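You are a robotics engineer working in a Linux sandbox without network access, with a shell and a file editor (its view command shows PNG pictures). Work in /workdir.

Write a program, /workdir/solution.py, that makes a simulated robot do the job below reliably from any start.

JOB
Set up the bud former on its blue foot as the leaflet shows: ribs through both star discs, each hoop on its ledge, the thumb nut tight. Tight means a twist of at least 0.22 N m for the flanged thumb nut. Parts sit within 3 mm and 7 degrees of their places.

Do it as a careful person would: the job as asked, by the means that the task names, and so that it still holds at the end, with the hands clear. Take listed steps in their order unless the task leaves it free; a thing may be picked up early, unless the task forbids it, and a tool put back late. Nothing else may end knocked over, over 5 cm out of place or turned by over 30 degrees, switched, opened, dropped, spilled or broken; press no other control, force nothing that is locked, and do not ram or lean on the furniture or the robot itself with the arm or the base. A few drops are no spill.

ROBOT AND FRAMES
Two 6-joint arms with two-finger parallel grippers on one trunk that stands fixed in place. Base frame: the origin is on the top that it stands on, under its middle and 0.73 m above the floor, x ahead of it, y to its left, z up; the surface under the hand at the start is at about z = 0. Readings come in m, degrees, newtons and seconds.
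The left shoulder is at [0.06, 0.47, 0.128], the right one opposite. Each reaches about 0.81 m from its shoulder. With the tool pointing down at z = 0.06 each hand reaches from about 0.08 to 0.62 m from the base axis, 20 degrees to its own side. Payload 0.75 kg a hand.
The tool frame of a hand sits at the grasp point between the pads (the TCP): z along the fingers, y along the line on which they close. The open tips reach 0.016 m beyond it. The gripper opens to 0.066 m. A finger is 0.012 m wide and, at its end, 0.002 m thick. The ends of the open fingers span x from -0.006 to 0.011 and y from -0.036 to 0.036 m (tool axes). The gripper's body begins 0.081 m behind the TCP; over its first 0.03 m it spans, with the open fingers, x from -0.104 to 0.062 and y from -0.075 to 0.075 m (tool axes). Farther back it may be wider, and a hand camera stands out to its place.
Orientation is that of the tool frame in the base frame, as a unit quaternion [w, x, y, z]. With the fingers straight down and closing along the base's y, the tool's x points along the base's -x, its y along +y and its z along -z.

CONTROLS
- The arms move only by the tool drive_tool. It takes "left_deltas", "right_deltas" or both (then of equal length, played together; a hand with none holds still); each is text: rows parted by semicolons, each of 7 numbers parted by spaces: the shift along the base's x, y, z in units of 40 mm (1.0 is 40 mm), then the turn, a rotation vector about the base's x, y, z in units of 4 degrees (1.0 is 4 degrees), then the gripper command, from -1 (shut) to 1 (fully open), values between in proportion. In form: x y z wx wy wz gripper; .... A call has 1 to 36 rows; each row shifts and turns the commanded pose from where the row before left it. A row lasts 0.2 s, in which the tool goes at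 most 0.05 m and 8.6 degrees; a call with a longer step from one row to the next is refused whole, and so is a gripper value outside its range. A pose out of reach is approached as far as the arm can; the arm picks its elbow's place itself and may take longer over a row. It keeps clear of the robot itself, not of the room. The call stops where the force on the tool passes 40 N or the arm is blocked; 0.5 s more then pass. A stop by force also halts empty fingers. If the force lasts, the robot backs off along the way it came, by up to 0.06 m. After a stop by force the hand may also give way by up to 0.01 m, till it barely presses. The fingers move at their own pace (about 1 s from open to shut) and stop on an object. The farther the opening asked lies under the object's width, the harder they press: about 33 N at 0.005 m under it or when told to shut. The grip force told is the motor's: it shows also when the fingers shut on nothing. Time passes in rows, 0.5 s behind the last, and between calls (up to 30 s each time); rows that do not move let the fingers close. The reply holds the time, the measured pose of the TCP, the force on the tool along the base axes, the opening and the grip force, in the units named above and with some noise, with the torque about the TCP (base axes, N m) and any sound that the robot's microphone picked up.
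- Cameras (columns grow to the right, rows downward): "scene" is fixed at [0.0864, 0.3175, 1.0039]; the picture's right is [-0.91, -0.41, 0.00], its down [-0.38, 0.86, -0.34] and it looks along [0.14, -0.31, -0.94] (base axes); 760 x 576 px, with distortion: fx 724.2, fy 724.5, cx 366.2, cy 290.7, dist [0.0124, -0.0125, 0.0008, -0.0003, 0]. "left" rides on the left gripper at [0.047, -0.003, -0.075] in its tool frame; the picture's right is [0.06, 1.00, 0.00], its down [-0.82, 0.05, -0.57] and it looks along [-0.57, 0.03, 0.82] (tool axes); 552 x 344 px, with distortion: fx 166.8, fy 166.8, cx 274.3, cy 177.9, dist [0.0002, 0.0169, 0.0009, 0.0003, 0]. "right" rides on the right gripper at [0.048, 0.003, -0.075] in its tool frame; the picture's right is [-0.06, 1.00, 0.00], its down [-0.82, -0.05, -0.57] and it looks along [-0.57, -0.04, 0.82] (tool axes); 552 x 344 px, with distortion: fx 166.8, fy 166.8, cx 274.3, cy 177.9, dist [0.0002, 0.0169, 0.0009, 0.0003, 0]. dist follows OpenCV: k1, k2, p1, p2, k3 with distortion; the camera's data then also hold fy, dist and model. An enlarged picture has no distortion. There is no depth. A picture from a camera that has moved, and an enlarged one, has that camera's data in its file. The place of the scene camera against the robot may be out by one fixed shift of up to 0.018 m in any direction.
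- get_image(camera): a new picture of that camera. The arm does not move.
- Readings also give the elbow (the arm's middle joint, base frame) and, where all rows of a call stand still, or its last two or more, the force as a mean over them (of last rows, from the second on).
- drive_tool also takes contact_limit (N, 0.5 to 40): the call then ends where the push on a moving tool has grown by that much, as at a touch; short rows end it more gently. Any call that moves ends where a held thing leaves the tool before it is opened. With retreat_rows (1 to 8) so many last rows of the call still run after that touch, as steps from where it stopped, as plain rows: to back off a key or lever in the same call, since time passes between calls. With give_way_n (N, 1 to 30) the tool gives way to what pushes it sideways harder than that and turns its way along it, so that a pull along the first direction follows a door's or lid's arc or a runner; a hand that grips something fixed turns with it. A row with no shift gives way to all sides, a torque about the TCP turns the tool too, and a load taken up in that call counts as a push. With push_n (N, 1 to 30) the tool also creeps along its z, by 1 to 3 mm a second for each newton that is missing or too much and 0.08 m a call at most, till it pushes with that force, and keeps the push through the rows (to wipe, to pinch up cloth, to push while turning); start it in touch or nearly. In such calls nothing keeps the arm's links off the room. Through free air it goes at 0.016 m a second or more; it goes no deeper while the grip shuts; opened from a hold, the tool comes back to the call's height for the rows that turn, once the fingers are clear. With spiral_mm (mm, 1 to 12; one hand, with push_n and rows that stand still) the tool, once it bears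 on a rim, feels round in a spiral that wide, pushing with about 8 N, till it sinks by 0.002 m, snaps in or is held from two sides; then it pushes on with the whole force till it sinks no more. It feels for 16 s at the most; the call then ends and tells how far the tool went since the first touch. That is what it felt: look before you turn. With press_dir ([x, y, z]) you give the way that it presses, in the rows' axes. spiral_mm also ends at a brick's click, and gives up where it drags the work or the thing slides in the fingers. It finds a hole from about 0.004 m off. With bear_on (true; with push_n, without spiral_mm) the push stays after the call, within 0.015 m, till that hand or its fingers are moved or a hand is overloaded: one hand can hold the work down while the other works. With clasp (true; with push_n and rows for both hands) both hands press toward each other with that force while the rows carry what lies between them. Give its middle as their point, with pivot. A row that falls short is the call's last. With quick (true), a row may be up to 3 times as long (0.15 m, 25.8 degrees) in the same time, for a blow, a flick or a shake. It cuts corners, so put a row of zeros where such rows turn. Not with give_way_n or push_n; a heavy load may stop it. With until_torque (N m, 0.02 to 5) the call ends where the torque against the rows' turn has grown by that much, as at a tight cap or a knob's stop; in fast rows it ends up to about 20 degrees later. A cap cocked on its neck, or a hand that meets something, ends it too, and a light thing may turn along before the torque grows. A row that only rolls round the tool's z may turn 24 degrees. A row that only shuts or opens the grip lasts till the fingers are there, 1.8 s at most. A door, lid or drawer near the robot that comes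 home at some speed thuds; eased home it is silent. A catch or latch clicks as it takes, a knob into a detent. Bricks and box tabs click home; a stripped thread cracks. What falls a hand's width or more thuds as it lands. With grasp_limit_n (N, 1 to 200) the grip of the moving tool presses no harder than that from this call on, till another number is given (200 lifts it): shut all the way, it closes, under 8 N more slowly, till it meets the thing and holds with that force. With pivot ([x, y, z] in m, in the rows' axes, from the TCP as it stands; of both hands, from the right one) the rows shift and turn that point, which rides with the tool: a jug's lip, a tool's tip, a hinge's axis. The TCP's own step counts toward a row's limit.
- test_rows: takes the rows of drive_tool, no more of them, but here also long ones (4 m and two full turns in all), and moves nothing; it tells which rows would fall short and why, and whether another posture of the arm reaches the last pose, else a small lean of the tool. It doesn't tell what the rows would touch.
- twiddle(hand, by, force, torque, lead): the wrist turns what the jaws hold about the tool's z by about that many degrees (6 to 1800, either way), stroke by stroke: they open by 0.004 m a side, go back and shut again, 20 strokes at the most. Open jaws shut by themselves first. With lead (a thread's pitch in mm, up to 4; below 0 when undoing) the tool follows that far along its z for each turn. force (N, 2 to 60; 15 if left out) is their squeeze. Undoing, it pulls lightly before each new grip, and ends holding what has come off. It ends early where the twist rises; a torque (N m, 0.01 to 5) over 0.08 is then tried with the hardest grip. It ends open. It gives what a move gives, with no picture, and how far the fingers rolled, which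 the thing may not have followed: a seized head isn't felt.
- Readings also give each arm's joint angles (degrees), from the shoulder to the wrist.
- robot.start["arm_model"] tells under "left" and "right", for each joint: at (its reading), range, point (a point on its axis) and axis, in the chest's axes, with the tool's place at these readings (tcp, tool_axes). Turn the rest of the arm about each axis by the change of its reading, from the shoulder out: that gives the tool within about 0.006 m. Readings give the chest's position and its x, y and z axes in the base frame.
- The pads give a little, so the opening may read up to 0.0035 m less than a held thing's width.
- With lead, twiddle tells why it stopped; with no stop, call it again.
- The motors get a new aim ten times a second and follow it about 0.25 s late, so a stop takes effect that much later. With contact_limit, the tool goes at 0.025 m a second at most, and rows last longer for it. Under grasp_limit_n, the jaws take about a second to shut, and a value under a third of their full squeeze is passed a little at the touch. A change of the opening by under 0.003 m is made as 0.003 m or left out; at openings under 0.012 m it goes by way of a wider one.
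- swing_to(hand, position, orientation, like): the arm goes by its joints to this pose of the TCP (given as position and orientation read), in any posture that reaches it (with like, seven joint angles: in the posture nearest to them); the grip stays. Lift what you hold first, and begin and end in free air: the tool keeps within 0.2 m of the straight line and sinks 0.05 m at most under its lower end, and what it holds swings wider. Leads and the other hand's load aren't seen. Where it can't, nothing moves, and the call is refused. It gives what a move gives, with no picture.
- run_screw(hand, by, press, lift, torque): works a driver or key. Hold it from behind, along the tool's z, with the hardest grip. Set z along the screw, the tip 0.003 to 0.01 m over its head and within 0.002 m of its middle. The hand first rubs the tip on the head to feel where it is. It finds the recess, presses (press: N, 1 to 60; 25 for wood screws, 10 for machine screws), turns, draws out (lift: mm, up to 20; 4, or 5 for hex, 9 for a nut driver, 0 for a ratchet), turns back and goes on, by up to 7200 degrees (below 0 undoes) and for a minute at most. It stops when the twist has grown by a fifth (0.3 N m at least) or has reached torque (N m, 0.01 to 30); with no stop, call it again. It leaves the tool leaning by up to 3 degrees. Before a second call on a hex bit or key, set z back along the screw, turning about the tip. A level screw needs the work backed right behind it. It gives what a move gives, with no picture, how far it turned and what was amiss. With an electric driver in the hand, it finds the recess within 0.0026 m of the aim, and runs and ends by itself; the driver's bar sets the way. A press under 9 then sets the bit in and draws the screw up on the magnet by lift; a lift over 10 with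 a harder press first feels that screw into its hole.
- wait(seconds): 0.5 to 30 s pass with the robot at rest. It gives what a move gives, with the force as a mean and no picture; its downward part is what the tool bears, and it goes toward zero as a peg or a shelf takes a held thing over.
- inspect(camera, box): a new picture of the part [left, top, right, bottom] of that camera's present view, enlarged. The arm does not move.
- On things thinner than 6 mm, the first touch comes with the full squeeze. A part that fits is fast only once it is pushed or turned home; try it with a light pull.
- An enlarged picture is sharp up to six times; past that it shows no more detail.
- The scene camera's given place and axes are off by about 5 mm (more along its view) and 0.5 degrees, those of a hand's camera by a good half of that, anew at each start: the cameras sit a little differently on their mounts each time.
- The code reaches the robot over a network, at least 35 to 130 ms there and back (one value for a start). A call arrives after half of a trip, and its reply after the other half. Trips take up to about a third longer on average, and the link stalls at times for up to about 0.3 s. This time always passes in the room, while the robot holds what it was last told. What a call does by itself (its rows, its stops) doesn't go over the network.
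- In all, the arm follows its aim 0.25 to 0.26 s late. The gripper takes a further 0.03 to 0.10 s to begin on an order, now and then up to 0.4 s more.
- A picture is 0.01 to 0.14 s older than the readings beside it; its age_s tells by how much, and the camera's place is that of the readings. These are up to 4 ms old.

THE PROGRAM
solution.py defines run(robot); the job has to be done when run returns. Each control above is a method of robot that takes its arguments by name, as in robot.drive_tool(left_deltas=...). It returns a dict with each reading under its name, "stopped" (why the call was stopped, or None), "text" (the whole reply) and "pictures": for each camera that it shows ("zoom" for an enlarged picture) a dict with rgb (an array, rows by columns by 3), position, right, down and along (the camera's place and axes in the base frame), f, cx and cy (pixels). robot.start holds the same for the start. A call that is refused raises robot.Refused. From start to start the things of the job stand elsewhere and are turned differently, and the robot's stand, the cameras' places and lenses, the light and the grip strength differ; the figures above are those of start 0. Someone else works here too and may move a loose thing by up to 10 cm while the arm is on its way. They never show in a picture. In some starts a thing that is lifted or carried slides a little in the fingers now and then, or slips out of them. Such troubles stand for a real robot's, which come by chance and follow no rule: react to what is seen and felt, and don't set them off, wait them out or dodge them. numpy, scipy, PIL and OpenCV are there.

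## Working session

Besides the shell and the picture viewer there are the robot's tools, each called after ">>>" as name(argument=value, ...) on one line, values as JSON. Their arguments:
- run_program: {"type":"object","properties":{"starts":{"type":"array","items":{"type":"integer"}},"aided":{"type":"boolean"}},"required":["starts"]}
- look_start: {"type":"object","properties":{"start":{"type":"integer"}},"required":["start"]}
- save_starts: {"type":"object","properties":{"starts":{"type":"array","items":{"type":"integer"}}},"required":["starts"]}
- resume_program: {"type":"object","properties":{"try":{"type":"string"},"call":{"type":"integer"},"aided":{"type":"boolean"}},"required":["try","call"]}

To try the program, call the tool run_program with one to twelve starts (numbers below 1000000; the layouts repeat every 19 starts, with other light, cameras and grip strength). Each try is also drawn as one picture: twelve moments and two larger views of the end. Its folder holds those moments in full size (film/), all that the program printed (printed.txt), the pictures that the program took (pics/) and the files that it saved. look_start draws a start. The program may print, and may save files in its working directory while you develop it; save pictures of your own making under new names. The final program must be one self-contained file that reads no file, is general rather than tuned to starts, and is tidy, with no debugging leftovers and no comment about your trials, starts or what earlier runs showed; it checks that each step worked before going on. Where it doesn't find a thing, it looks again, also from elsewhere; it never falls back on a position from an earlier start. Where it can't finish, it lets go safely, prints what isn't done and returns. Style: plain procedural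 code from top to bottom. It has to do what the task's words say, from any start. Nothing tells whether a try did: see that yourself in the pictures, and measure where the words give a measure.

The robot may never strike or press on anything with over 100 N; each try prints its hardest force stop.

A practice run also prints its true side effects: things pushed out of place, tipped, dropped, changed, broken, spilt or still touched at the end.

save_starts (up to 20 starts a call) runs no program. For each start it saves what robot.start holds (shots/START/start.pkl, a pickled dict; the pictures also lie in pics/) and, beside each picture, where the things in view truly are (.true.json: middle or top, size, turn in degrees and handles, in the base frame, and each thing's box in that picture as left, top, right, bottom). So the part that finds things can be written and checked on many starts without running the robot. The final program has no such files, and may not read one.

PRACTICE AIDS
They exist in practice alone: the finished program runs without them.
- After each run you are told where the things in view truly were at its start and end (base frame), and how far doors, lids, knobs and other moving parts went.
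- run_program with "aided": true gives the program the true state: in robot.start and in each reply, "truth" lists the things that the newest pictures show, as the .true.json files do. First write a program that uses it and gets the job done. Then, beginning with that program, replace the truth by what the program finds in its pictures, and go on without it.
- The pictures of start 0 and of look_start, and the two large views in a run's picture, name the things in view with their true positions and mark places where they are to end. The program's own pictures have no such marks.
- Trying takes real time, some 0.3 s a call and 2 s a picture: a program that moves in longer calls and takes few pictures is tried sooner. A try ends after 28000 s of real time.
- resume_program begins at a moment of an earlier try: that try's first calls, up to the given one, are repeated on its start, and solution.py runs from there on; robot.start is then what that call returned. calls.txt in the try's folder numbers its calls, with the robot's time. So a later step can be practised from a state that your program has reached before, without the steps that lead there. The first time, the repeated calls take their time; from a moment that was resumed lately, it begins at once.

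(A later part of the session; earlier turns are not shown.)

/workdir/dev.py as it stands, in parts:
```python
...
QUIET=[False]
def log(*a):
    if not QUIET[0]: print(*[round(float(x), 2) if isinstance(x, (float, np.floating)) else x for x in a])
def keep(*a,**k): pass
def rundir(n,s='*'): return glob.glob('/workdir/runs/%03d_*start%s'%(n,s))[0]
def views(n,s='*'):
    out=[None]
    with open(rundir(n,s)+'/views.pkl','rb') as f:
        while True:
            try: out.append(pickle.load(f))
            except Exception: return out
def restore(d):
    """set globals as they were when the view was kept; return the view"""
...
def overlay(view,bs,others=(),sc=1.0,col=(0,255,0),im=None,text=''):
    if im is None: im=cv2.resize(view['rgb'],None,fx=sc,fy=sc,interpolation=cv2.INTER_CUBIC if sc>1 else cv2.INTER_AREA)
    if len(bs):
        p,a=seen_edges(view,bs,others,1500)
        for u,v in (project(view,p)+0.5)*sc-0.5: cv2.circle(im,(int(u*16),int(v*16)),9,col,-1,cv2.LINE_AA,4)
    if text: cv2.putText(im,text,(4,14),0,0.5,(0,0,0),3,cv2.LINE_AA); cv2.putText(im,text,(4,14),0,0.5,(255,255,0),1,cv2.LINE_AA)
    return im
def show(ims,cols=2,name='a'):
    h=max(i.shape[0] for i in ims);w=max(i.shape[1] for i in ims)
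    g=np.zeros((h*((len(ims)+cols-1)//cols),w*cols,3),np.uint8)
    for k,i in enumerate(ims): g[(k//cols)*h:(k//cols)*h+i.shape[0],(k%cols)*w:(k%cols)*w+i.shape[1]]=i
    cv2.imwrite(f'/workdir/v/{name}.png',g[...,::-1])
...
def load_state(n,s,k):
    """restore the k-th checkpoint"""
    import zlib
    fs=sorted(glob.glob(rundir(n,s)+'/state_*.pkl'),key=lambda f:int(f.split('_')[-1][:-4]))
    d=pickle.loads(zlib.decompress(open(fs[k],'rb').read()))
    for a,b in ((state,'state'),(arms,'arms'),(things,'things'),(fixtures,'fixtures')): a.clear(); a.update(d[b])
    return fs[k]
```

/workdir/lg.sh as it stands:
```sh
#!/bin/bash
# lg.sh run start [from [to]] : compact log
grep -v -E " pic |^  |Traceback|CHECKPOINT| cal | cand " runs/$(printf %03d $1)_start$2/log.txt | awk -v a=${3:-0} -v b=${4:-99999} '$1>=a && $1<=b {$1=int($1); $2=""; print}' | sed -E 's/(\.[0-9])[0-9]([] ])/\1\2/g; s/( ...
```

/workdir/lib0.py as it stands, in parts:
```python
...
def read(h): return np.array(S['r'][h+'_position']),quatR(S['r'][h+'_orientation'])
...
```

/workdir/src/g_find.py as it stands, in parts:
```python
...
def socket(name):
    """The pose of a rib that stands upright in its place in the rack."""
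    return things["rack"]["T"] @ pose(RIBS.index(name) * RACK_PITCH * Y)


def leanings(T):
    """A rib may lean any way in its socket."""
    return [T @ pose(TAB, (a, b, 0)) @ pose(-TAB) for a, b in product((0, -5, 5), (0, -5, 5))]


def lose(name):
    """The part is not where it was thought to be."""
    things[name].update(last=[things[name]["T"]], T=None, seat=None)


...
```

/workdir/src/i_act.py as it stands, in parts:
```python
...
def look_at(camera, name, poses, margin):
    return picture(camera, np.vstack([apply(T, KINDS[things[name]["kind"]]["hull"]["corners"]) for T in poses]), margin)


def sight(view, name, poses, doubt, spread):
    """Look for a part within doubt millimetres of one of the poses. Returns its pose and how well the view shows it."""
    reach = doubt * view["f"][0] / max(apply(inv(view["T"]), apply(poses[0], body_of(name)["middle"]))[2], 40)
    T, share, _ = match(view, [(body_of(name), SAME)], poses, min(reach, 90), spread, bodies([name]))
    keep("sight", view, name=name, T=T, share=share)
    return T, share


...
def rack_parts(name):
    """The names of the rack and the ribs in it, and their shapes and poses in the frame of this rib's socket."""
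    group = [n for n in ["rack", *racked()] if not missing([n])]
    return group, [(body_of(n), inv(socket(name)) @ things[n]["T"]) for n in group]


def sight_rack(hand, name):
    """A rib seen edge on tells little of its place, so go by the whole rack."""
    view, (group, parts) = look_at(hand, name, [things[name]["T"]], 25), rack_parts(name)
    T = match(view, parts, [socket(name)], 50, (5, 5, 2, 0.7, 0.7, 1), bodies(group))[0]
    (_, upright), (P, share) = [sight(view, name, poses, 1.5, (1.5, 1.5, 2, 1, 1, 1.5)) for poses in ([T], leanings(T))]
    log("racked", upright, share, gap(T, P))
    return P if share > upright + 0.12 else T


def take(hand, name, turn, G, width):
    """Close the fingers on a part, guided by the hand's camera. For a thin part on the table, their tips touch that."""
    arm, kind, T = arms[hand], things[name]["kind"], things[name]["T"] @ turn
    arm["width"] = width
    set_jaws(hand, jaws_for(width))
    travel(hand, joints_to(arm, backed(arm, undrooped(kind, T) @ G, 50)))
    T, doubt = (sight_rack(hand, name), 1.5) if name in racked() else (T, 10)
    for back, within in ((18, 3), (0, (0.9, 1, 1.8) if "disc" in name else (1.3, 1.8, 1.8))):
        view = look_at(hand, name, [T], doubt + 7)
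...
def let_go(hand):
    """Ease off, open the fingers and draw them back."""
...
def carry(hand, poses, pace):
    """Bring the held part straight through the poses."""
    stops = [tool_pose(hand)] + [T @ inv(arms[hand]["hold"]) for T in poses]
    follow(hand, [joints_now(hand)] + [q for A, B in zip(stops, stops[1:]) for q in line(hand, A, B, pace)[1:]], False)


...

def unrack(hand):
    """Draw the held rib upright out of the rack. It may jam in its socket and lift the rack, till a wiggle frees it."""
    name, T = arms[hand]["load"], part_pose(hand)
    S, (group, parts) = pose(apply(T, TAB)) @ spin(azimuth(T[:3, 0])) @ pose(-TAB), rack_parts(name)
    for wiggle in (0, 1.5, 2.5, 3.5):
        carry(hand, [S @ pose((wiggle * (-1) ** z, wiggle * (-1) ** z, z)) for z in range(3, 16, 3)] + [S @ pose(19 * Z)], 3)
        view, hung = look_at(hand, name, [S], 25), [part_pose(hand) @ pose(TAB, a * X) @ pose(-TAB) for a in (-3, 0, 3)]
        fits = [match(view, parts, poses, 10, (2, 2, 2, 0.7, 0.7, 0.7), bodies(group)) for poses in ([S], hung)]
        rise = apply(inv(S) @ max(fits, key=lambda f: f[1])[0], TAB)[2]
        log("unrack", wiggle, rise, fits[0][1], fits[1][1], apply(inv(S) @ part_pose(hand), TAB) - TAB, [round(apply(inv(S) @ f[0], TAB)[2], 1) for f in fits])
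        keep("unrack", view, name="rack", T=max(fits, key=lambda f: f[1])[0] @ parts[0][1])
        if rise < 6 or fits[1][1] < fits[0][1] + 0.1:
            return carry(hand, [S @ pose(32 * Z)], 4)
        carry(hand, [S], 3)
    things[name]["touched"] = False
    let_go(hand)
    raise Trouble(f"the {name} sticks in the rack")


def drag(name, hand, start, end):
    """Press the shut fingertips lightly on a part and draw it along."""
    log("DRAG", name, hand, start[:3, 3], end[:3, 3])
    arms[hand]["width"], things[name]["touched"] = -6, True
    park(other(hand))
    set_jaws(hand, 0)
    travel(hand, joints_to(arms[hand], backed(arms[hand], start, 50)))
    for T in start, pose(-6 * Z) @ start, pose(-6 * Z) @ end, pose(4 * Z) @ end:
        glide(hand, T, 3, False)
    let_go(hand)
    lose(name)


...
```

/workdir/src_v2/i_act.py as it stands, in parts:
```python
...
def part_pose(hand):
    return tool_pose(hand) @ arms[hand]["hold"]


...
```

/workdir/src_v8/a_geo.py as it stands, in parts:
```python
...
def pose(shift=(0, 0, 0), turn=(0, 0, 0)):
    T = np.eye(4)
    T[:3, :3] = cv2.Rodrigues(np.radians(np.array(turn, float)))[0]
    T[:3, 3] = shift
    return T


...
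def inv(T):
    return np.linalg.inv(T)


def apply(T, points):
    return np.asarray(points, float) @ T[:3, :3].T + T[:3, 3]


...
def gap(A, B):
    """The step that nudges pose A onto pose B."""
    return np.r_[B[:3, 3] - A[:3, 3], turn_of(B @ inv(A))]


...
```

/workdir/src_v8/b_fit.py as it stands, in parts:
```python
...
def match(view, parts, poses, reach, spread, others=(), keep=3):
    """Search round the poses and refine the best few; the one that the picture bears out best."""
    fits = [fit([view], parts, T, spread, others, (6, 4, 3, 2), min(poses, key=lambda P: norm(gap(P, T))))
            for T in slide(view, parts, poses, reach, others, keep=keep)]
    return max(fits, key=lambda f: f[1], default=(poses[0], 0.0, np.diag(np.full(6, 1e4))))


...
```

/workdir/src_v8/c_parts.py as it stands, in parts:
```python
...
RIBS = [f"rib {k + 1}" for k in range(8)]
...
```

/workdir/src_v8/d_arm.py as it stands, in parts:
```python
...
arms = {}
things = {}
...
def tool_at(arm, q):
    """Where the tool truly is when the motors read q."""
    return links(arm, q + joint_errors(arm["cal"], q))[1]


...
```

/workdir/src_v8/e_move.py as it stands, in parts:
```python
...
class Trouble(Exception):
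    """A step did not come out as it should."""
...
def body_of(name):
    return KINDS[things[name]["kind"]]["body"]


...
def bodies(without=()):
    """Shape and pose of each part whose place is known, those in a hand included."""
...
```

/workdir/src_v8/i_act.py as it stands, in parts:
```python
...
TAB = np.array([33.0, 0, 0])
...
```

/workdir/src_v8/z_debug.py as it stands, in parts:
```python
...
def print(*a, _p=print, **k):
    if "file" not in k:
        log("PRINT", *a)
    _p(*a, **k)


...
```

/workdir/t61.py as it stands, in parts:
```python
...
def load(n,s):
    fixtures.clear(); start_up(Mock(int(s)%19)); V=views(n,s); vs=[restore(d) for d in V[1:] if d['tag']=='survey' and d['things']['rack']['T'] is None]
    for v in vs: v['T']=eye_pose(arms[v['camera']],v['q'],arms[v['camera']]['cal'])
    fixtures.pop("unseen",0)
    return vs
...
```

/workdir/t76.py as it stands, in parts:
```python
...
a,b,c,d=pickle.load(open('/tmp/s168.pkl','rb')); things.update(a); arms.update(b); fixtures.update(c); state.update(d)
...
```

>>> resume_program(try="033_start166", call=194)

```text
start 166: the program ran to its end; ended at 514 s after 43 calls; force stops 0; side effects: former rib is still touched; picture: runs/035_start166/film.png
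truly, at the start (base frame, m): plywood rib middle [0.173, 0.102, 0.082], turned -83.0 degrees; plywood rib middle [0.209, 0.107, 0.082], turned -83.0 degrees; plywood rib middle [0.245, 0.111, 0.082], turned -83.0 degrees; plywood rib middle [0.28, 0.115, 0.082], turned -83.0 degrees; plywood rib middle [0.316, 0.119, 0.082], turned -83.0 degrees; plywood rib middle [0.352, 0.123, 0.082], turned -83.0 degrees; plywood rib middle [0.388, 0.128, 0.082], turned -83.0 degrees; plywood rib middle [0.423, 0.132, 0.082], turned -83.0 degrees; short sleeve middle [0.155, 0.315, 0.018], turned -21.0 degrees; wide star disc middle [0.209, 0.244, 0.028], turned -180.0 degrees; long sleeve middle [0.288, 0.323, 0.026], turned 62.0 degrees; narrow star disc middle [0.414, 0.245, 0.028], turned -180.0 degrees; large former hoop middle [0.264, -0.232, 0.03], turned -179.0 degrees; middle former hoop middle [0.422, -0.229, 0.03], turned -179.0 degrees; small former hoop middle [0.264, -0.232, 0.03], turned -179.0 degrees; flanged thumb nut middle [0.176, -0.052, 0.01], turned 175.0 degrees
truly, at the end (base frame, m): plywood rib middle [0.171, 0.104, 0.082], turned -83.0 degrees; plywood rib middle [0.207, 0.109, 0.082], turned -83.0 degrees; plywood rib middle [0.243, 0.113, 0.082], turned -83.0 degrees; plywood rib middle [0.279, 0.117, 0.082], turned -83.0 degrees; plywood rib middle [0.314, 0.122, 0.082], turned -84.0 degrees; plywood rib middle [0.35, 0.126, 0.082], turned -83.0 degrees; plywood rib middle [0.386, 0.131, 0.082], turned -83.0 degrees; plywood rib middle [0.422, 0.133, 0.084], turned -85.0 degrees; short sleeve middle [0.319, -0.03, 0.034], turned -73.0 degrees; wide star disc middle [0.32, -0.031, 0.056], turned 1.0 degrees; long sleeve middle [0.32, -0.031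, 0.086], turned -103.0 degrees; narrow star disc middle [0.32, -0.031, 0.116], turned -180.0 degrees; large former hoop middle [0.264, -0.232, 0.03], turned -179.0 degrees; middle former hoop middle [0.422, -0.229, 0.03], turned -179.0 degrees; small former hoop middle [0.264, -0.232, 0.03], turned -179.0 degrees; flanged thumb nut middle [0.176, -0.052, 0.01], turned 175.0 degrees
 install
    hand = pick(np.roll(names, -(mishaps // 3)).tolist(), min(mishaps, 3))
  File "solution.py", line 1615, in pick
    lift(hand)
    ~~~~^^^^^^
  File "solution.py", line 2156, in unrack
    raise RuntimeError("limit")
RuntimeError: limit
```

```bash
cd /workdir; grep -E " J |shut" runs/035_start166/log.txt | cut -c13-170 | sed -E 's/ +/ /g'
```

```text
shut 5.2 25.7 [-0.75 -0.61 0.47 0.12 -0.15 0.08] 128.96
J start 0.82 0.82 rack [ 0.7 -1.1 0.8 -0.8 -0.2 1.1] rib [ 0. 0. -0. -0.6 0.4 0. ]
J up 0.76 0.82 rack [-1.6 -1.5 5.8 0.3 -0.1 1.5] rib [-3. -1.4 5.6 -0.7 0.7 0.1]
J {'y': 4} 0.56 0.46 rack [-2.7 1.9 1.1 -0.7 0.1 1.4] rib [-0.6 3.2 11.7 -0.3 0.1 0.1]
J up 0.54 0.54 rack [-4.7 0.4 4.8 0.1 0.3 1.9] rib [-2.7 -1.9 6.5 -0.5 0.6 0.2]
J {'c': 3} 0.54 0.52 rack [-1.6 -0.8 0.7 -0.6 0.1 1.3] rib [-1.3 0. 10. 0.1 0.2 2.9]
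J {'c': -3} 0.54 0.42 rack [-2.5 -1.4 -0.8 -0.5 0.7 1.8] rib [-1.2 -0.1 10.9 -0.4 -0. -2.7]
J up 0.52 0.56 rack [-5.9 0.3 6.1 1.3 1.2 2.2] rib [-2.5 -1.9 6.3 -0.5 0.7 0.2]
J {'x': 3} 0.50 0.42 rack [-0.4 -1.2 0.9 -0.6 0.3 0.2] rib [ 2.8 0.4 11.8 0.2 0.1 0.1]
J {'x': -3} 0.55 0.47 rack [-1. -1.3 0.8 -0.8 -0.1 0.9] rib [-2.9 0.9 12.8 -0.1 0.1 -0.1]
J up 0.49 0.60 rack [-6.1 -0.4 6.3 0.8 0.9 2. ] rib [-2.4 -2.4 6.5 -0.7 0.6 0.1]
J {'a': 3} 0.52 0.55 rack [-4.2 -0.7 6. 4.9 0.3 1.4] rib [-2.3 -0.8 7.4 2.7 0.6 0.2]
J {'a': -3} 0.47 0.54 rack [-2.7 -2. 2.7 -0.1 0.8 0.7] rib [-1.8 -1.4 8.9 -3.4 0.2 0.1]
J up 0.52 0.53 rack [-4.1 -3.2 7. 1.1 0.8 1.7] rib [-2.5 -3. 5.8 -0.8 0.6 0.2]
J {'b': 3} 0.81 0.80 rack [-6.2 -1. 1.3 0.1 0.9 1.6] rib [-2.3 -2.7 7.9 -0.6 3.4 0.1]
J {'b': -3} 0.75 0.58 rack [-3.2 -2.6 0.6 -0.8 -0.3 1.2] rib [-0. 0.2 11.6 0. -2.9 0.3]
J end 0.75 0.80 rack [-2.9 -2.7 0.9 -0.8 -0.2 1.2] rib [ 1.3 0.2 2. -0.2 -0.3 0.3]
```

```bash
cd /workdir && python3 - <<'EOF'
p='src/i_act.py'; s=open(p).read()
old=s[s.index('def sight_rack(hand, name):'):s.index('def take(hand')]
new='''def sight_rack(hand, name):
    """A rib seen edge on tells little of its place, so go by the whole rack."""
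    view, (group, parts) = look_at(hand, name, [things[name]["T"]], 25), rack_parts(name)
    T, whole, _ = match(view, parts, [socket(name)], 50, (5, 5, 2, 0.7, 0.7, 1), bodies(group))
    for n, (_, P) in zip(group, parts) if whole > 0.6 else ():
        things[n]["T"] = T @ P
    (_, upright), (P, share) = [sight(view, name, poses, 1.5, (1.5, 1.5, 2, 1, 1, 1.5)) for poses in ([T], leanings(T))]
    log("racked", whole, upright, share, gap(T, P))
    return P if share > upright + 0.12 else T


'''
s=s.replace(old,new)
old=s[s.index('def unrack(hand):'):s.index('def drag(name, hand')]
new='''def unrack(hand):
    """Twist the held rib to and fro out of the rack. If it jams there, the arm sags and the rack comes up with it."""
    name, (group, parts) = arms[hand]["load"], rack_parts(arms[hand]["load"])
    S = pose(apply(part_pose(hand), TAB) - apply(socket(name), TAB)) @ socket(name)
    for twist in (1.5, 3, 4.5):
        carry(hand, [about_tab(S, twist * (-1) ** k * (k < 6) * Z, 2 * k) for k in range(1, 7)], 2)
        log("unrack", twist, apply(inv(S) @ part_pose(hand), TAB) - TAB)
        if apply(inv(S) @ part_pose(hand), TAB)[2] > 9:
            break
    carry(hand, [S @ pose(32 * Z)], 4)
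    view, hung = look_at(hand, name, [S], 25), [about_tab(part_pose(hand), a * X) for a in range(-12, 13, 3)]
    down, up = [match(view, parts, poses, 12, (2, 2, 2, 1, 1, 1), bodies(group))[1] for poses in ([S], hung)]
    log("unracked", down, up, apply(inv(S) @ part_pose(hand), TAB) - TAB)
    keep("unrack", view, name="rack", T=S @ parts[0][1])
    if up > max(down + 0.1, 0.5):
        carry(hand, [S], 3)
        let_go(hand)
        things[name]["touched"] = False
        raise Trouble(f"the {name} sticks in the rack")


'''
s=s.replace(old,new)
open(p,'w').write(s)
p='src/g_find.py'; s=open(p).read()
old=s[s.index('def leanings(T):'):s.index('def lose(name):')]
new='''def about_tab(T, turn, lift=0):
    return T @ pose(TAB + lift * Z, turn) @ pose(-TAB)


def leanings(T):
    """A rib may lean any way in its socket."""
    return [about_tab(T, (a, b, 0)) for a, b in product((0, -5, 5), (0, -5, 5))]


'''
s=s.replace(old,new)
open(p,'w').write(s)
EOF
cat > t81.py <<'EOF'
from dev import *
QUIET[0]=True
def judge(v,nm,h,R0):
    group,parts=rack_parts(nm)
    S=pose(apply(R0,TAB)-apply(socket(nm),TAB))@socket(nm)
    hung=[about_tab(part_pose(h),a*X) for a in range(-12,13,3)]
    down,up=[match(v,parts,poses,12,(2,2,2,1,1,1),bodies(group))[1] for poses in ([S],hung)]
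    return '%s:%.2f/%.2f%s'%(nm[-1],down,up,'***' if up>max(down+0.1,0.5) else '')
for arg in sys.argv[1:]:
    n,s=arg.split(':'); V=views(int(n),s); out=[]
    seen=set()
    for i,d in enumerate(V):
        if not d: continue
        h=[h for h in d['arms'] if d['arms'][h]['load'] in RIBS]
        if not h:
            if d['tag']=='sight': R0=d['info']['T']
            continue
        nm=d['arms'][h[0]]['load']
        if d['tag']=='sight' and nm not in seen:
            seen.add(nm)
            v=restore(d)
            if things['rack']['T'] is None: continue
            out.append(judge(v,nm,h[0],R0))
    print(arg,' '.join(out),flush=True)
EOF
(python3 t81.py 34:166 33:166 33:169 33:157 33:158 > t81a.txt 2>&1 &) ; python3 t81.py 30:156 29:143 29:151 30:153; sleep 5; cat t81a.txt
cat > t85.py <<'EOF'
from dev import *
def moves(n,s):
    out=[]
    with open(rundir(n,s)+'/moves.pkl','rb') as f:
        while True:
            try: out.append(pickle.load(f))
            except Exception: return out
for arg in sys.argv[1:]:
    n,s=arg.split(':'); M=moves(int(n),s); V=views(int(n),s); restore(V[60]); out=[]; seen=set()
    for m in M:
        if m['load'] in RIBS and m['load'] not in seen:
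            seen.add(m['load']); arm=arms[m['hand']]
            out.append('%s%.1f'%(m['hand'][0],(tool_at(arm,m['after'])-tool_at(arm,m['path'][-1]))[2,3]))
    print(arg,*out)
EOF
python3 t85.py 33:157 33:158 33:160 33:167 33:171 30:152 30:153 30:154 30:155 30:156 30:161 30:170
```

```text
30:156 8:0.80/0.54 7:0.82/0.44 6:0.89/0.49 5:0.82/0.32 4:0.86/0.37 3:0.78/0.34 2:0.81/0.41 1:0.89/0.60
29:143 8:0.78/0.45 7:0.75/0.46 6:0.82/0.42 5:0.75/0.39 4:0.80/0.27 3:0.66/0.27 2:0.83/0.34 1:0.90/0.29
29:151 8:0.90/0.47 6:0.82/0.39 7:0.71/0.31 5:0.42/0.35 3:0.67/0.41 2:0.62/0.32 1:0.47/0.42
30:153 8:0.83/0.29 7:0.84/0.27 6:0.83/0.46 5:0.85/0.39 4:0.75/0.41 3:0.81/0.29 2:0.78/0.45 1:0.74/0.35
34:166 8:0.31/0.66***
33:166 8:0.26/0.68***
33:169 8:0.31/0.41 6:0.43/0.36 5:0.47/0.29 3:0.41/0.27 4:0.18/0.22 2:0.18/0.42
33:157 8:0.86/0.31 7:0.81/0.30 6:0.83/0.50 5:0.83/0.31 4:0.85/0.51 3:0.80/0.32 2:0.80/0.45 1:0.88/0.40
33:158 8:0.89/0.42 7:0.90/0.34 6:0.87/0.42 5:0.82/0.28 4:0.93/0.39 3:0.79/0.36 2:0.86/0.37 1:0.80/0.37
33:157 l-0.6 r-2.8 l0.1 r-1.6 l-0.8 r-2.4 l-0.5 r-1.3
33:158 l0.9 r-0.3 l0.7 l2.7 r-0.8 r-4.5 l2.7 r0.2
33:160 l0.3 r-1.1 l0.4 l0.7 r-1.0 r-0.9 l0.9 r-0.1
33:167 l0.4 r-2.4 l-1.3 l-0.1 r-5.5 r-2.1 l1.2 l1.5
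33:171 l-0.6 r0.4 l-1.7 l-0.7 r-0.6 l-1.3 r-2.8 r-0.9
30:152 l-2.2 r-2.3 l1.6 l-0.2 r-1.7 l0.8 r-3.2 r-4.0
30:153 l-1.5 r-2.0 l0.1 r-3.5 l0.8 r-0.3 l-0.1 r-2.3
30:154 l0.6 r-5.0 l-0.4 r1.9 l1.8 r-0.1 l0.8 l1.8
30:155 l0.6 r-3.3 l1.5 r-2.4 l0.2 r-3.1 l1.9 r-1.2
30:156 l0.4 l0.8 r3.5 l0.1 r-1.4 r-1.6 l1.6 l0.9
30:161 l-0.4 r0.1 l-0.5 r0.3 l1.1 r-0.2 l0.3 r-1.1
30:170 l1.1 l-0.4 l3.8 l3.9 l1.9 r-0.2 r-5.3 l1.7
```

```bash
cd /workdir && sed -i 's/for twist in (1.5, 3, 4.5):/for twist in (1.5, 3, 3):/' src/i_act.py && cat > exp_jam.py <<'EOF'


_log, COUNT = log, [0, 0]


def log(*a):
    _log(*a)
    if a[0] == "unracked":
        COUNT[0] += 1
    if a[0] == "PLACE" and COUNT[0] >= 3 or a[0] == "refoot":
        raise RuntimeError("limit")
EOF
./build.sh exp_jam.py runs/033_start166/state_194.pkl runs/033_start169/state_221.pkl
```

```text
(no output)
```

>>> resume_program(try="033_start166", call=194)

```text
start 166: the program ran to its end; ended at 669 s after 111 calls; force stops 0; side effects: former rib is still touched; picture: runs/036_start166/film.png
truly, at the start (base frame, m): plywood rib middle [0.173, 0.102, 0.082], turned -83.0 degrees; plywood rib middle [0.209, 0.107, 0.082], turned -83.0 degrees; plywood rib middle [0.245, 0.111, 0.082], turned -83.0 degrees; plywood rib middle [0.28, 0.115, 0.082], turned -83.0 degrees; plywood rib middle [0.316, 0.119, 0.082], turned -83.0 degrees; plywood rib middle [0.352, 0.123, 0.082], turned -83.0 degrees; plywood rib middle [0.388, 0.128, 0.082], turned -83.0 degrees; plywood rib middle [0.423, 0.132, 0.082], turned -83.0 degrees; short sleeve middle [0.155, 0.315, 0.018], turned -21.0 degrees; wide star disc middle [0.209, 0.244, 0.028], turned -180.0 degrees; long sleeve middle [0.288, 0.323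, 0.026], turned 62.0 degrees; narrow star disc middle [0.414, 0.245, 0.028], turned -180.0 degrees; large former hoop middle [0.264, -0.232, 0.03], turned -179.0 degrees; middle former hoop middle [0.422, -0.229, 0.03], turned -179.0 degrees; small former hoop middle [0.264, -0.232, 0.03], turned -179.0 degrees; flanged thumb nut middle [0.176, -0.052, 0.01], turned 175.0 degrees
truly, at the end (base frame, m): plywood rib middle [0.172, 0.102, 0.082], turned -83.0 degrees; plywood rib middle [0.208, 0.107, 0.082], turned -83.0 degrees; plywood rib middle [0.244, 0.111, 0.082], turned -83.0 degrees; plywood rib middle [0.28, 0.115, 0.082], turned -83.0 degrees; plywood rib middle [0.315, 0.12, 0.082], turned -83.0 degrees; plywood rib middle [0.352, 0.125, 0.113], turned -83.0 degrees; plywood rib middle [0.352, -0.063, 0.086], turned -45.0 degrees; plywood rib middle [0.366, -0.031, 0.086], turned -1.0 degrees; short sleeve middle [0.32, -0.031, 0.034], turned -75.0 degrees; wide star disc middle [0.32, -0.031, 0.056], turned 0.0 degrees; long sleeve middle [0.32, -0.031, 0.086], turned -104.0 degrees; narrow star disc middle [0.32, -0.031, 0.116], turned -180.0 degrees; large former hoop middle [0.264, -0.232, 0.03], turned -179.0 degrees; middle former hoop middle [0.422, -0.229, 0.03], turned -179.0 degrees; small former hoop middle [0.264, -0.232, 0.03], turned -179.0 degrees; flanged thumb nut middle [0.176, -0.052, 0.01], turned 175.0 degrees
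 set_part
    log("PLACE", name, hand, "drop", drop, azimuth(on_foot(seat)[:3, 0]))
    ~~~^^^^^^^^^^^^^^^^^^^^^^^^^^^^^^^^^^^^^^^^^^^^^^^^^^^^^^^^^^^^^^^^^^
  File "solution.py", line 2152, in log
    raise RuntimeError("limit")
RuntimeError: limit
```

```bash
cd /workdir; grep -E "unrack|racked|shut|PRINT|PLAN" runs/036_start166/log.txt | grep -v " pic " | cut -c1-170 | sed -E 's/ +/ /g'
```

```text
 448.6 1 PLAN rib 8 5.42 ('left', 6, 40, array([ 24.77, 0. , 133.74]))
 457.5 12 racked 0.74 1.0 1.0 [ 0.26 -0.19 -0.26 0. 0.1 -0.89]
 469.1 26 shut 5.2 26.2 [-0.2 0.51 0.49 -0.11 0.15 -0.02] 129.12
 472.7 33 unrack 1.5 [-1.27 -0.52 10.58]
 475.1 39 unracked 0.81 0.51 [ 0.42 0.41 32.09]
 540.2 172 PLAN rib 7 3.24 ('right', 6, 40, array([58.23, -0. , 75.74]))
 560.0 193 racked 0.79 0.93 0.93 [ 0.32 -0.48 0.56 -0.03 -0.2 0.08]
 582.5 218 shut 4.8 25.6 [ 0.48 -0.65 0.33 -0.13 -0.12 0.09] 72.13
 586.1 224 unrack 1.5 [-0.04 -0.29 13.88]
 588.3 230 unracked 0.79 0.3 [ 2.34 -0.11 27.19]
 636.0 348 PLAN rib 6 3.42 ('left', 6, 20, array([49.39, -0. , 92.37]))
 654.6 367 racked 0.86 0.93 0.93 [ 0.1 0.32 0.13 0.22 -0.25 0.31]
 662.4 377 shut 4.8 26.3 [ 0.06 -0.06 -0.12 0.3 -0.07 0.05] 88.87
 666.0 383 unrack 1.5 [-1.42 -0.69 11.63]
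 668.4 388 unracked 0.88 0.32 [-1.93 -0.25 30.91]
 668.4 389 PRINT set_part
```

```bash
cd /workdir && cat > t86.py <<'EOF'
from dev import *
ims=[]
for s,k in (('171',2),('160',4),('157',4),('163',2),('167',1),('163',-1)):
    V=views(33,s); ms=[d for d in V if d and d['tag']=='mishap']; d=ms[k]; v=restore(d)
    ims.append(overlay(v,[],[],sc=0.66,text=s+' %.0f'%d['readings']['clock']))
show(ims,3)
EOF
python3 t86.py; cat t73.py
```

```text
from dev import *
ims=[]
for r,s,ids,tr,n in ((30,152,(270,271,272),(326,-14,98),'large hoop'),(30,154,(256,257,258),(330,-5,106),'large hoop'),(30,168,None,0,'narrow disc'),(30,161,None,0,'large hoop'),(30,153,None,0,'wide disc')):
    load_state(r,s,0); V=views(r,s)
    if ids is None: ids=[i for i in range(30,len(V)) if V[i]['tag']=='survey'][:3]
    vs=[restore(V[i]) for i in ids]; things[n]['T']=None; t0=time.time()
    QUIET[0]=True
    identify([n],vs,things[n]['last'][0][:3,3]*(1,1,0),160)
    T=things[n]['T']; print(s,n,ids,None if T is None else (T[:3,3],tilt_of(T)),tr,time.time()-t0); QUIET[0]=False
    if T is None: continue
    t0=time.time(); p=plan_pick(n,1); print(time.time()-t0)
    if p:
        hand,_,turn,G,w=p; P=undrooped(things[n]['kind'],T@turn); print('tool',(P@G)[:3,3],(P@G)[:3,2],'tilt',tilt_of(P))
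        ims.append(overlay(vs[0],[(body_of(n),T)]+hand_solids(P@G,jaws_for(w))[:2],bodies([n])+vs[0]['fingers'],sc=.85,text='%d'%s))
show(ims,3)
```

View /workdir/v/a.png

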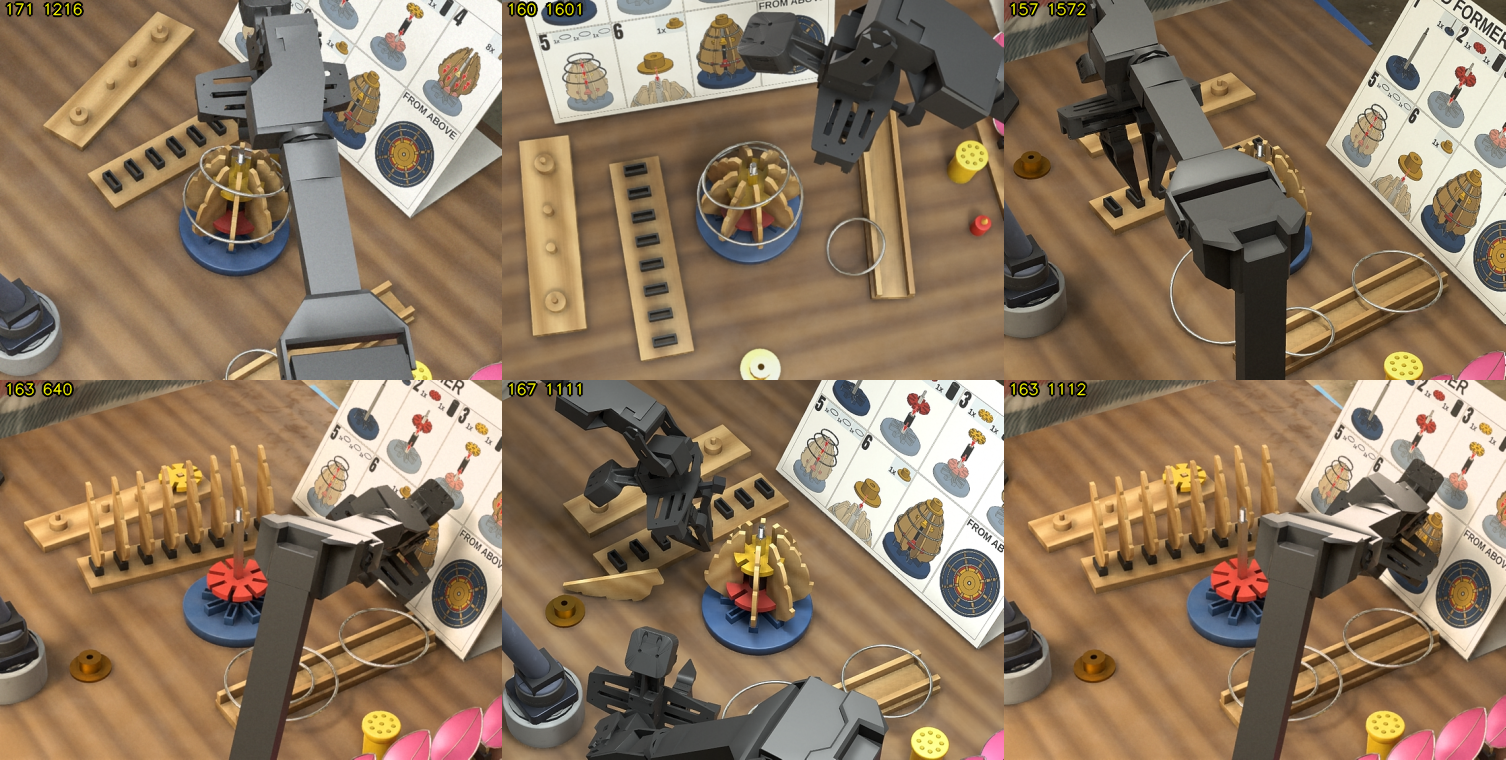

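```bash
cd /workdir && ./lg.sh 33 160 1478 1602 | grep -v -E "land|foot 0" | head -40; grep " cand " runs/033_start160/log.txt | awk '$1>1582 && $1<1603' | head -5; ./lg.sh 33 160 1400 1431| grep -E "SET|laid"; echo; grep " cand " runs/033_start171/log.txt | awk '$1>1165 && $1<1185' | head -4;  echo; grep " cand " runs/033_start157/log.txt | awk '$1>1380' | sort -k9 -n -r | awk '{print $1,$NF,$(NF-1),$0}' | sort -k2 -n -r | head -8 | cut -c1-120
```

```text
1481 PRINT Mishap: forced drop
1491 SET small hoop 0.3 [0.5 -2.2 -2.1 -0.4 -1.6 -0.2]
1491 SET small hoop 0.3 [-3.7 0.9 -3.3 0.9 0.7 -0.0]
1504 PLAN small hoop 5.9 ('right', 4, 33, array([2.5 , 44.58, 6.2]))
1540 see small hoop 0.8 [1.8 2.4 -4.1 0.9 -1.1 0.1]
1544 see small hoop 0.9 [-1.4 -1.6 1.4 2.4 2.4 9.1]
1547 shut 3.1 32.7 [0.0 0.0 0.0 0.0 -0. 0.0] 97.15
1560 PLACE small hoop right drop 0 112.54
1575 laid [-1.2 0.2 -1.2 -0.1 0.0 0.0] 3.1 [1.3 0.4 -0.9]
1582 SET small hoop 0.4 [-0.5 1.7 4.8 -1.1 1.8 0.9]
1582 SET small hoop 0.5 [-0.7 2.1 5.8 0.9 1.1 -0.5]
1582 PRINT Mishap: the small hoop is not in its place
1588 SET small hoop 0.4 [3.0 -3.6 -3.8 -0.2 0.0 0.4]
1588 SET small hoop 0.4 [0.2 2.3 2.8 -0.1 2.6 0.7]
1601 PLAN small hoop inf None
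1601 PRINT Mishap: no hand can take the small hoop
1601.1 2502 cand small hoop [360.47  40.16   2.12] 0.43 0.71
1601.1 2502 cand small hoop [ 245.32 -168.8     1.97] 0.1 0.66
1601.1 2502 cand small hoop [357.79  35.49   8.12] 8.88 0.66
1601.1 2502 cand small hoop [318.73   9.79  62.27] 67.81 0.65
1601.1 2502 cand small hoop [ 243.61 -167.06   26.14] 16.16 0.65
1424 laid [-0.1 -0.4 0.3 -0.0 -0.0 -0.2] 3.1 [-0.5 -0.9 -2.5]
1430 SET middle hoop 0.9 [0.9 0.7 1.2 -0.3 0.4 -0.5]

1182.9 1889 cand middle hoop [374.27  22.48   1.77] 0.21 0.77
1182.9 1889 cand middle hoop [337.67 -27.99 117.3 ] 24.78 0.72
1182.9 1889 cand middle hoop [306.75 -29.    51.38] 28.46 0.65
1182.9 1889 cand middle hoop [337.98 -27.36 117.4 ] 21.42 0.65

2301.7 0.64 8.89 2301.7 3281 cand large hoop [ 226.06 -118.14   33.91] 8.89 0.64
1482.8 0.61 9.89 1482.8 2289 cand large hoop [ 226.06 -118.23   32.92] 9.89 0.61
1891.4 0.6 10.88 1891.4 2817 cand large hoop [ 226.03 -118.44   31.7 ] 10.88 0.6
1688.6 0.6 11.15 1688.6 2548 cand large hoop [ 226.28 -118.5    32.42] 11.15 0.6
2014.2 0.59 0.32 2014.2 2958 cand large hoop [ 224.5  -118.55   29.9 ] 0.32 0.59
1814.1 0.59 0.38 1814.1 2710 cand large hoop [ 224.9  -118.9    29.92] 0.38 0.59
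1402.5 0.59 0.2 1402.5 2175 cand large hoop [ 224.55 -118.49   29.8 ] 0.2 0.59
2221.6 0.58 0.36 2221.6 3187 cand large hoop [ 224.64 -118.97   29.94] 0.36 0.58
```

```bash
cd /workdir && grep -n "def load_state" -A8 dev.py; cat > t87.py <<'EOF'
from dev import *
ims=[]
for s,t,n,P in (('171',1165,'middle hoop',(374.3,22.5,1.8)),('160',1582,'small hoop',(360.5,40.2,2.1)),('157',1378,'large hoop',None)):
    load_state(33,s,0); V=views(33,s); ids=[i for i,d in enumerate(V) if d and d['tag']=='survey' and d['readings']['clock']>t][:3]
    T=pose(P) if P else pose((226,-118,33))
    for i in ids:
        v=restore(V[i]); print(s,i,v['T'][:3,3],v['f'])
        ims.append(overlay(v,[(body_of(n),T)],bodies([n])+v['fingers'],sc=0.9,text=s+' %d'%i))
show(ims,3)
EOF
python3 t87.py
```

```text
68:def load_state(n,s,k):
69-    """restore the k-th checkpoint"""
70-    import zlib
71-    fs=sorted(glob.glob(rundir(n,s)+'/state_*.pkl'),key=lambda f:int(f.split('_')[-1][:-4]))
72-    d=pickle.loads(zlib.decompress(open(fs[k],'rb').read()))
73-    for a,b in ((state,'state'),(arms,'arms'),(things,'things'),(fixtures,'fixtures')): a.clear(); a.update(d[b])
74-    return fs[k]
171 254 [ 300.34 -171.86  328.94] [393.5 393.5]
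171 255 [ 228.21 -133.48  330.23] [393.5 393.5]
171 256 [ 242.72 -191.75  359.53] [391.9 391.9]
160 315 [ 313.18 -135.61  366.1 ] [400.2 400.2]
160 316 [233.42 -90.23 363.89] [396.8 396.8]
160 317 [ 253.73 -149.2   381.57] [400.2 400.2]
157 300 [ 253.84 -184.25  375.91] [395.2 395.2]
157 301 [ 166.54 -131.16  374.44] [391.9 391.9]
157 302 [ 158.24 -249.47  376.38] [391.8 391.8]
```

View /workdir/v/a.png

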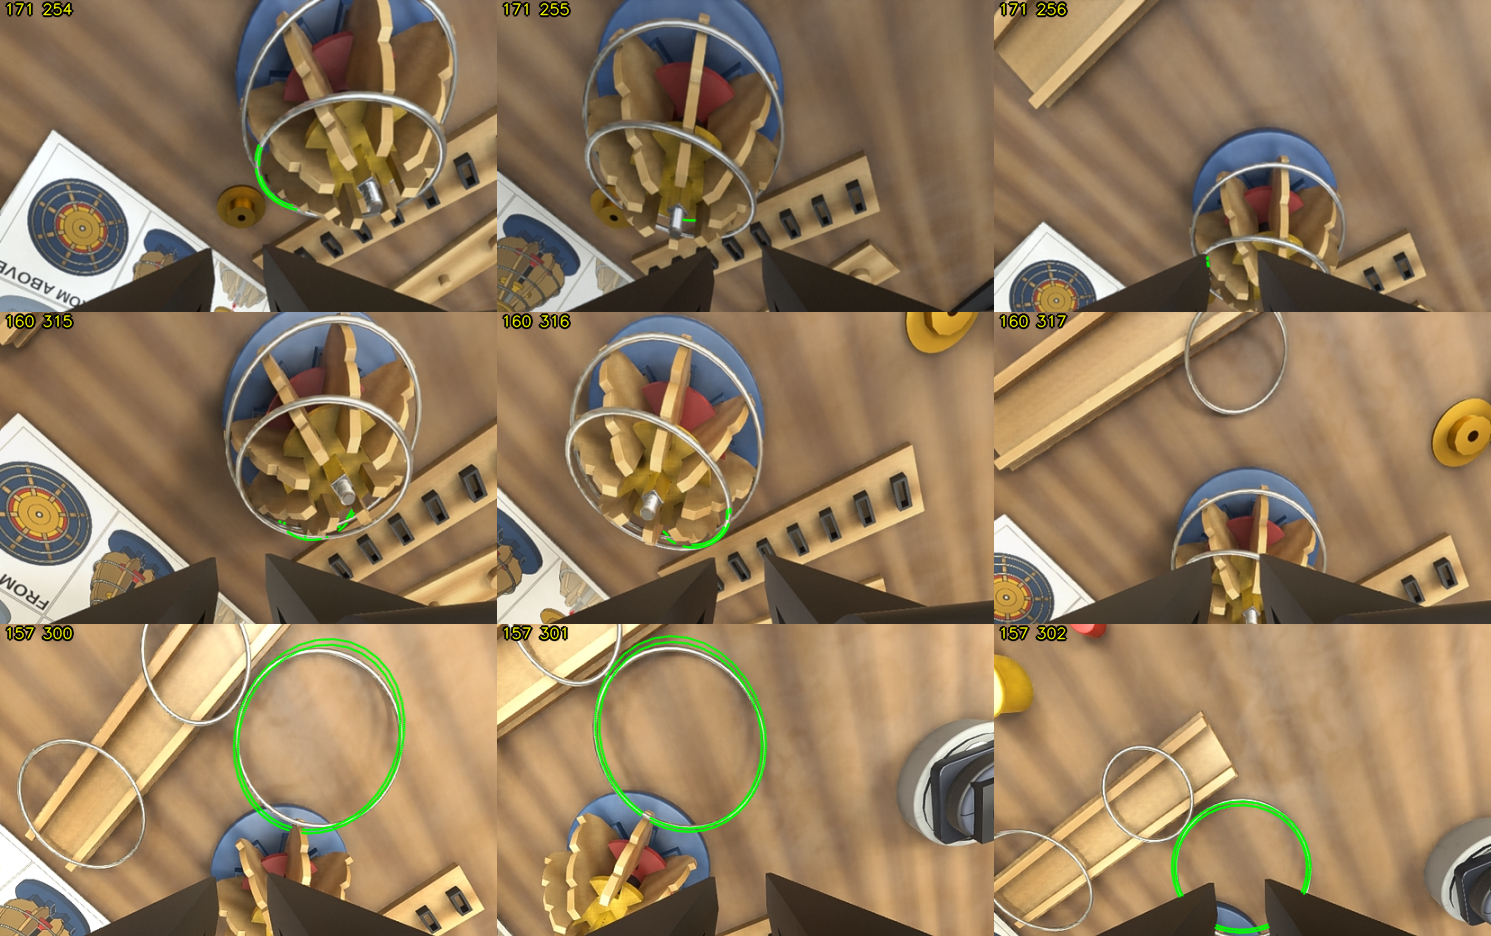

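```bash
cd /workdir && sed -n 100,164p src/a_geo.py; sed -n 1,60p src/b_fit.py; grep " cand " runs/033_start160/log.txt | awk '$1>1482 && $1<1505' | head -5
```

```text
    return [radius * heading(start + 360 * k / sides)[:2] for k in range(sides)]


def rod(radius, z0, z1, sides=32):
    return prism(circle(radius, sides), z0, z1)


def around(pieces, count):
    return [apply(spin(360 * k / count), p) for k in range(count) for p in pieces]


def shape(pieces, spacing=1.5):
    """A rigid body made of convex pieces: their bounding planes, and points on its edges and on its skin."""
    planes, rows, skin = [], [], []
    for index, corners in enumerate(pieces):
        hull = ConvexHull(corners)
        planes.append(hull.equations[np.unique(hull.equations.round(4) + 0.0, axis=0, return_index=True)[1]])
        for face, neighbours in enumerate(hull.neighbors):
            triangle = corners[hull.simplices[face]]
            count = int(norm(triangle - np.roll(triangle, 1, 0)).max() / (2.5 * spacing)) + 1
            i, j = np.triu_indices(count + 1)
            skin.append(np.stack([i, j - i, count - j], 1) @ triangle / count)
            for k, other in enumerate(neighbours):
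                n1, n2 = hull.equations[face, :3], hull.equations[other, :3]
                if other > face and n1 @ n2 < 0.9995:
                    a, b = np.delete(triangle, k, 0)
                    count = max(1, round(norm(b - a) / spacing))
                    rows += [[index, *a + (b - a) * (m + 0.5) / count, *unit(b - a), *n1, *n2] for m in range(count)]
    rows, corners = np.array(rows), np.vstack(pieces)
    for index, p in enumerate(planes):
        rows = rows[((rows[:, 1:4] @ p[:, :3].T + p[:, 3]).max(1) > 0.02) | (rows[:, 0] == index)]
    skin = np.vstack([corners, *skin])
    skin = skin[np.unique((skin // (2.5 * spacing)).astype(int), axis=0, return_index=True)[1]]
    middle = (corners.min(0) + corners.max(0)) / 2
    return dict(planes=planes, points=rows[:, 1:4], along=rows[:, 4:7], n1=rows[:, 7:10], n2=rows[:, 10:],
                corners=corners, skin=skin, middle=middle, radius=norm(corners - middle).max())


def hidden(points, eye, bodies):
    """Which points one of the (shape, pose) bodies hides from the eye."""
    out, rays, far = np.zeros(len(points), bool), unit(points - eye), norm(points - eye)
    for body, T in bodies:
        middle = apply(T, body["middle"]) - eye
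        near = np.flatnonzero(~out & (norm(rays * np.clip(rays @ middle, 0, far)[:, None] - middle) < body["radius"]))
        ends = apply(inv(T), np.vstack([eye, points[near]])).T if len(near) else None
        for planes in body["planes"] if len(near) else ():
            heights = planes[:, :3] @ ends + planes[:, 3:] + 0.1
            start, facing = np.abs(heights[:, :1]), heights[:, 0] > 0
            cross = start / (start + np.maximum(np.sign(heights[:, :1]) * -heights[:, 1:], 1e-9))
            out[near] |= cross[facing].max(0, initial=0) + 1e-6 < cross[~facing].min(0, initial=1)
    return out


def clearance(bodies, cloud):
    """How near the (shape, pose) bodies come to the table or to a point of the cloud, 40 at the most."""
    least = 40
    for body, T in bodies:
        offset = cloud - apply(T, body["middle"])
        near = apply(inv(T), cloud[dot(offset, offset) < (body["radius"] + least) ** 2])
        least = min(least, apply(T, body["corners"])[:, 2].min())
        for planes in body["planes"] if len(near) else ():
            least = min(least, (planes[:, :3] @ near.T + planes[:, 3:]).max(0).min())
        if least < -2:
            break
    return least


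# ---------------------------------------------------------------- fitting shapes to pictures

def slopes_of(image):
    soft = cv2.GaussianBlur(np.sqrt(image.astype(np.float32) + 8) * 16, (0, 0), 0.9)
    return [np.atleast_3d(cv2.Sobel(soft, -1, *order, scale=0.125)) for order in ((1, 0), (0, 1))]


def make_view(picture):
    """A picture with its camera's pose and its colour gradients."""
    T = np.eye(4)
    axes = np.stack([picture["right"], picture["down"], picture["along"]], 1)
    T[:3, :3] = Rotation.from_matrix(axes).as_matrix()
    T[:3, 3] = np.array(picture["position"]) * 1000
    rgb = np.ascontiguousarray(picture["rgb"])
    return dict(T=T, rgb=rgb, slopes=slopes_of(rgb), f=np.array([picture["f"], picture.get("fy", picture["f"])]),
                centre=np.array([picture["cx"], picture["cy"]]), dist=picture.get("dist"))


def project(view, points):
    p = apply(inv(view["T"]), points)
    xy = p[..., :2] / np.maximum(p[..., 2:], 1e-3)
    if view["dist"] is not None:
        k1, k2, p1, p2, _ = view["dist"]
        xy = np.clip(xy, -3, 3)
        x, y, r2 = xy[..., 0], xy[..., 1], (xy ** 2).sum(-1)
        s = 1 + k1 * r2 + k2 * r2 ** 2
        xy = np.stack([x * s + 2 * p1 * x * y + p2 * (r2 + 2 * x * x), y * s + p1 * (r2 + 2 * y * y) + 2 * p2 * x * y], -1)
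    return xy * view["f"] + view["centre"]


def in_frame(view, uv, margin=3):
    size = np.array(view["rgb"].shape[1::-1])
    return ((uv >= margin) & (uv < size - margin)).all(-1)


def sample(image, uv):
    uv = uv.astype(np.float32)
    return cv2.remap(image, uv[..., 0], uv[..., 1], cv2.INTER_LINEAR, borderMode=cv2.BORDER_CONSTANT)


def moments(gx, gy):
    return dot(gx, gx), dot(gx, gy), dot(gy, gy)


def edge_strength(xx, xy, yy, nx, ny, share):
    """How sharply the colour changes along the normal, less a share of its change across it."""
    along = xx * (nx * nx) + xy * (2 * nx * ny) + yy * (ny * ny)
    return np.maximum(np.sqrt(np.abs(along)) - share * np.sqrt(np.abs(xx + yy - along)), 0)


def seen_edges(view, bodies, others=(), most=900):
    """Points and directions along those edges of the (shape, pose) bodies that the view should show."""
    eye, points, along = view["T"][:3, 3], [], []
    for body, T in bodies:
        ray = unit(apply(inv(T), eye) - body["points"])
        f1, f2 = (ray * body["n1"]).sum(1) > 0, (ray * body["n2"]).sum(1) > 0
        sharp = (body["n1"] * body["n2"]).sum(1) < 0.7
        keep = ((f1 != f2) | (sharp & f1)) & (np.abs((ray * body["along"]).sum(1)) < 0.97)
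1504.2 2341 cand small hoop [308.45 -45.98  94.55] 26.63 0.76
1504.2 2341 cand small hoop [308.74 -46.26  94.17] 26.95 0.76
1504.2 2341 cand small hoop [329.46 -50.8   86.05] 30.43 0.71
1504.2 2341 cand small hoop [ 243.96 -166.2    19.3 ] 23.95 0.7
1504.2 2341 cand small hoop [348.56 -25.93  77.83] 45.94 0.68
```

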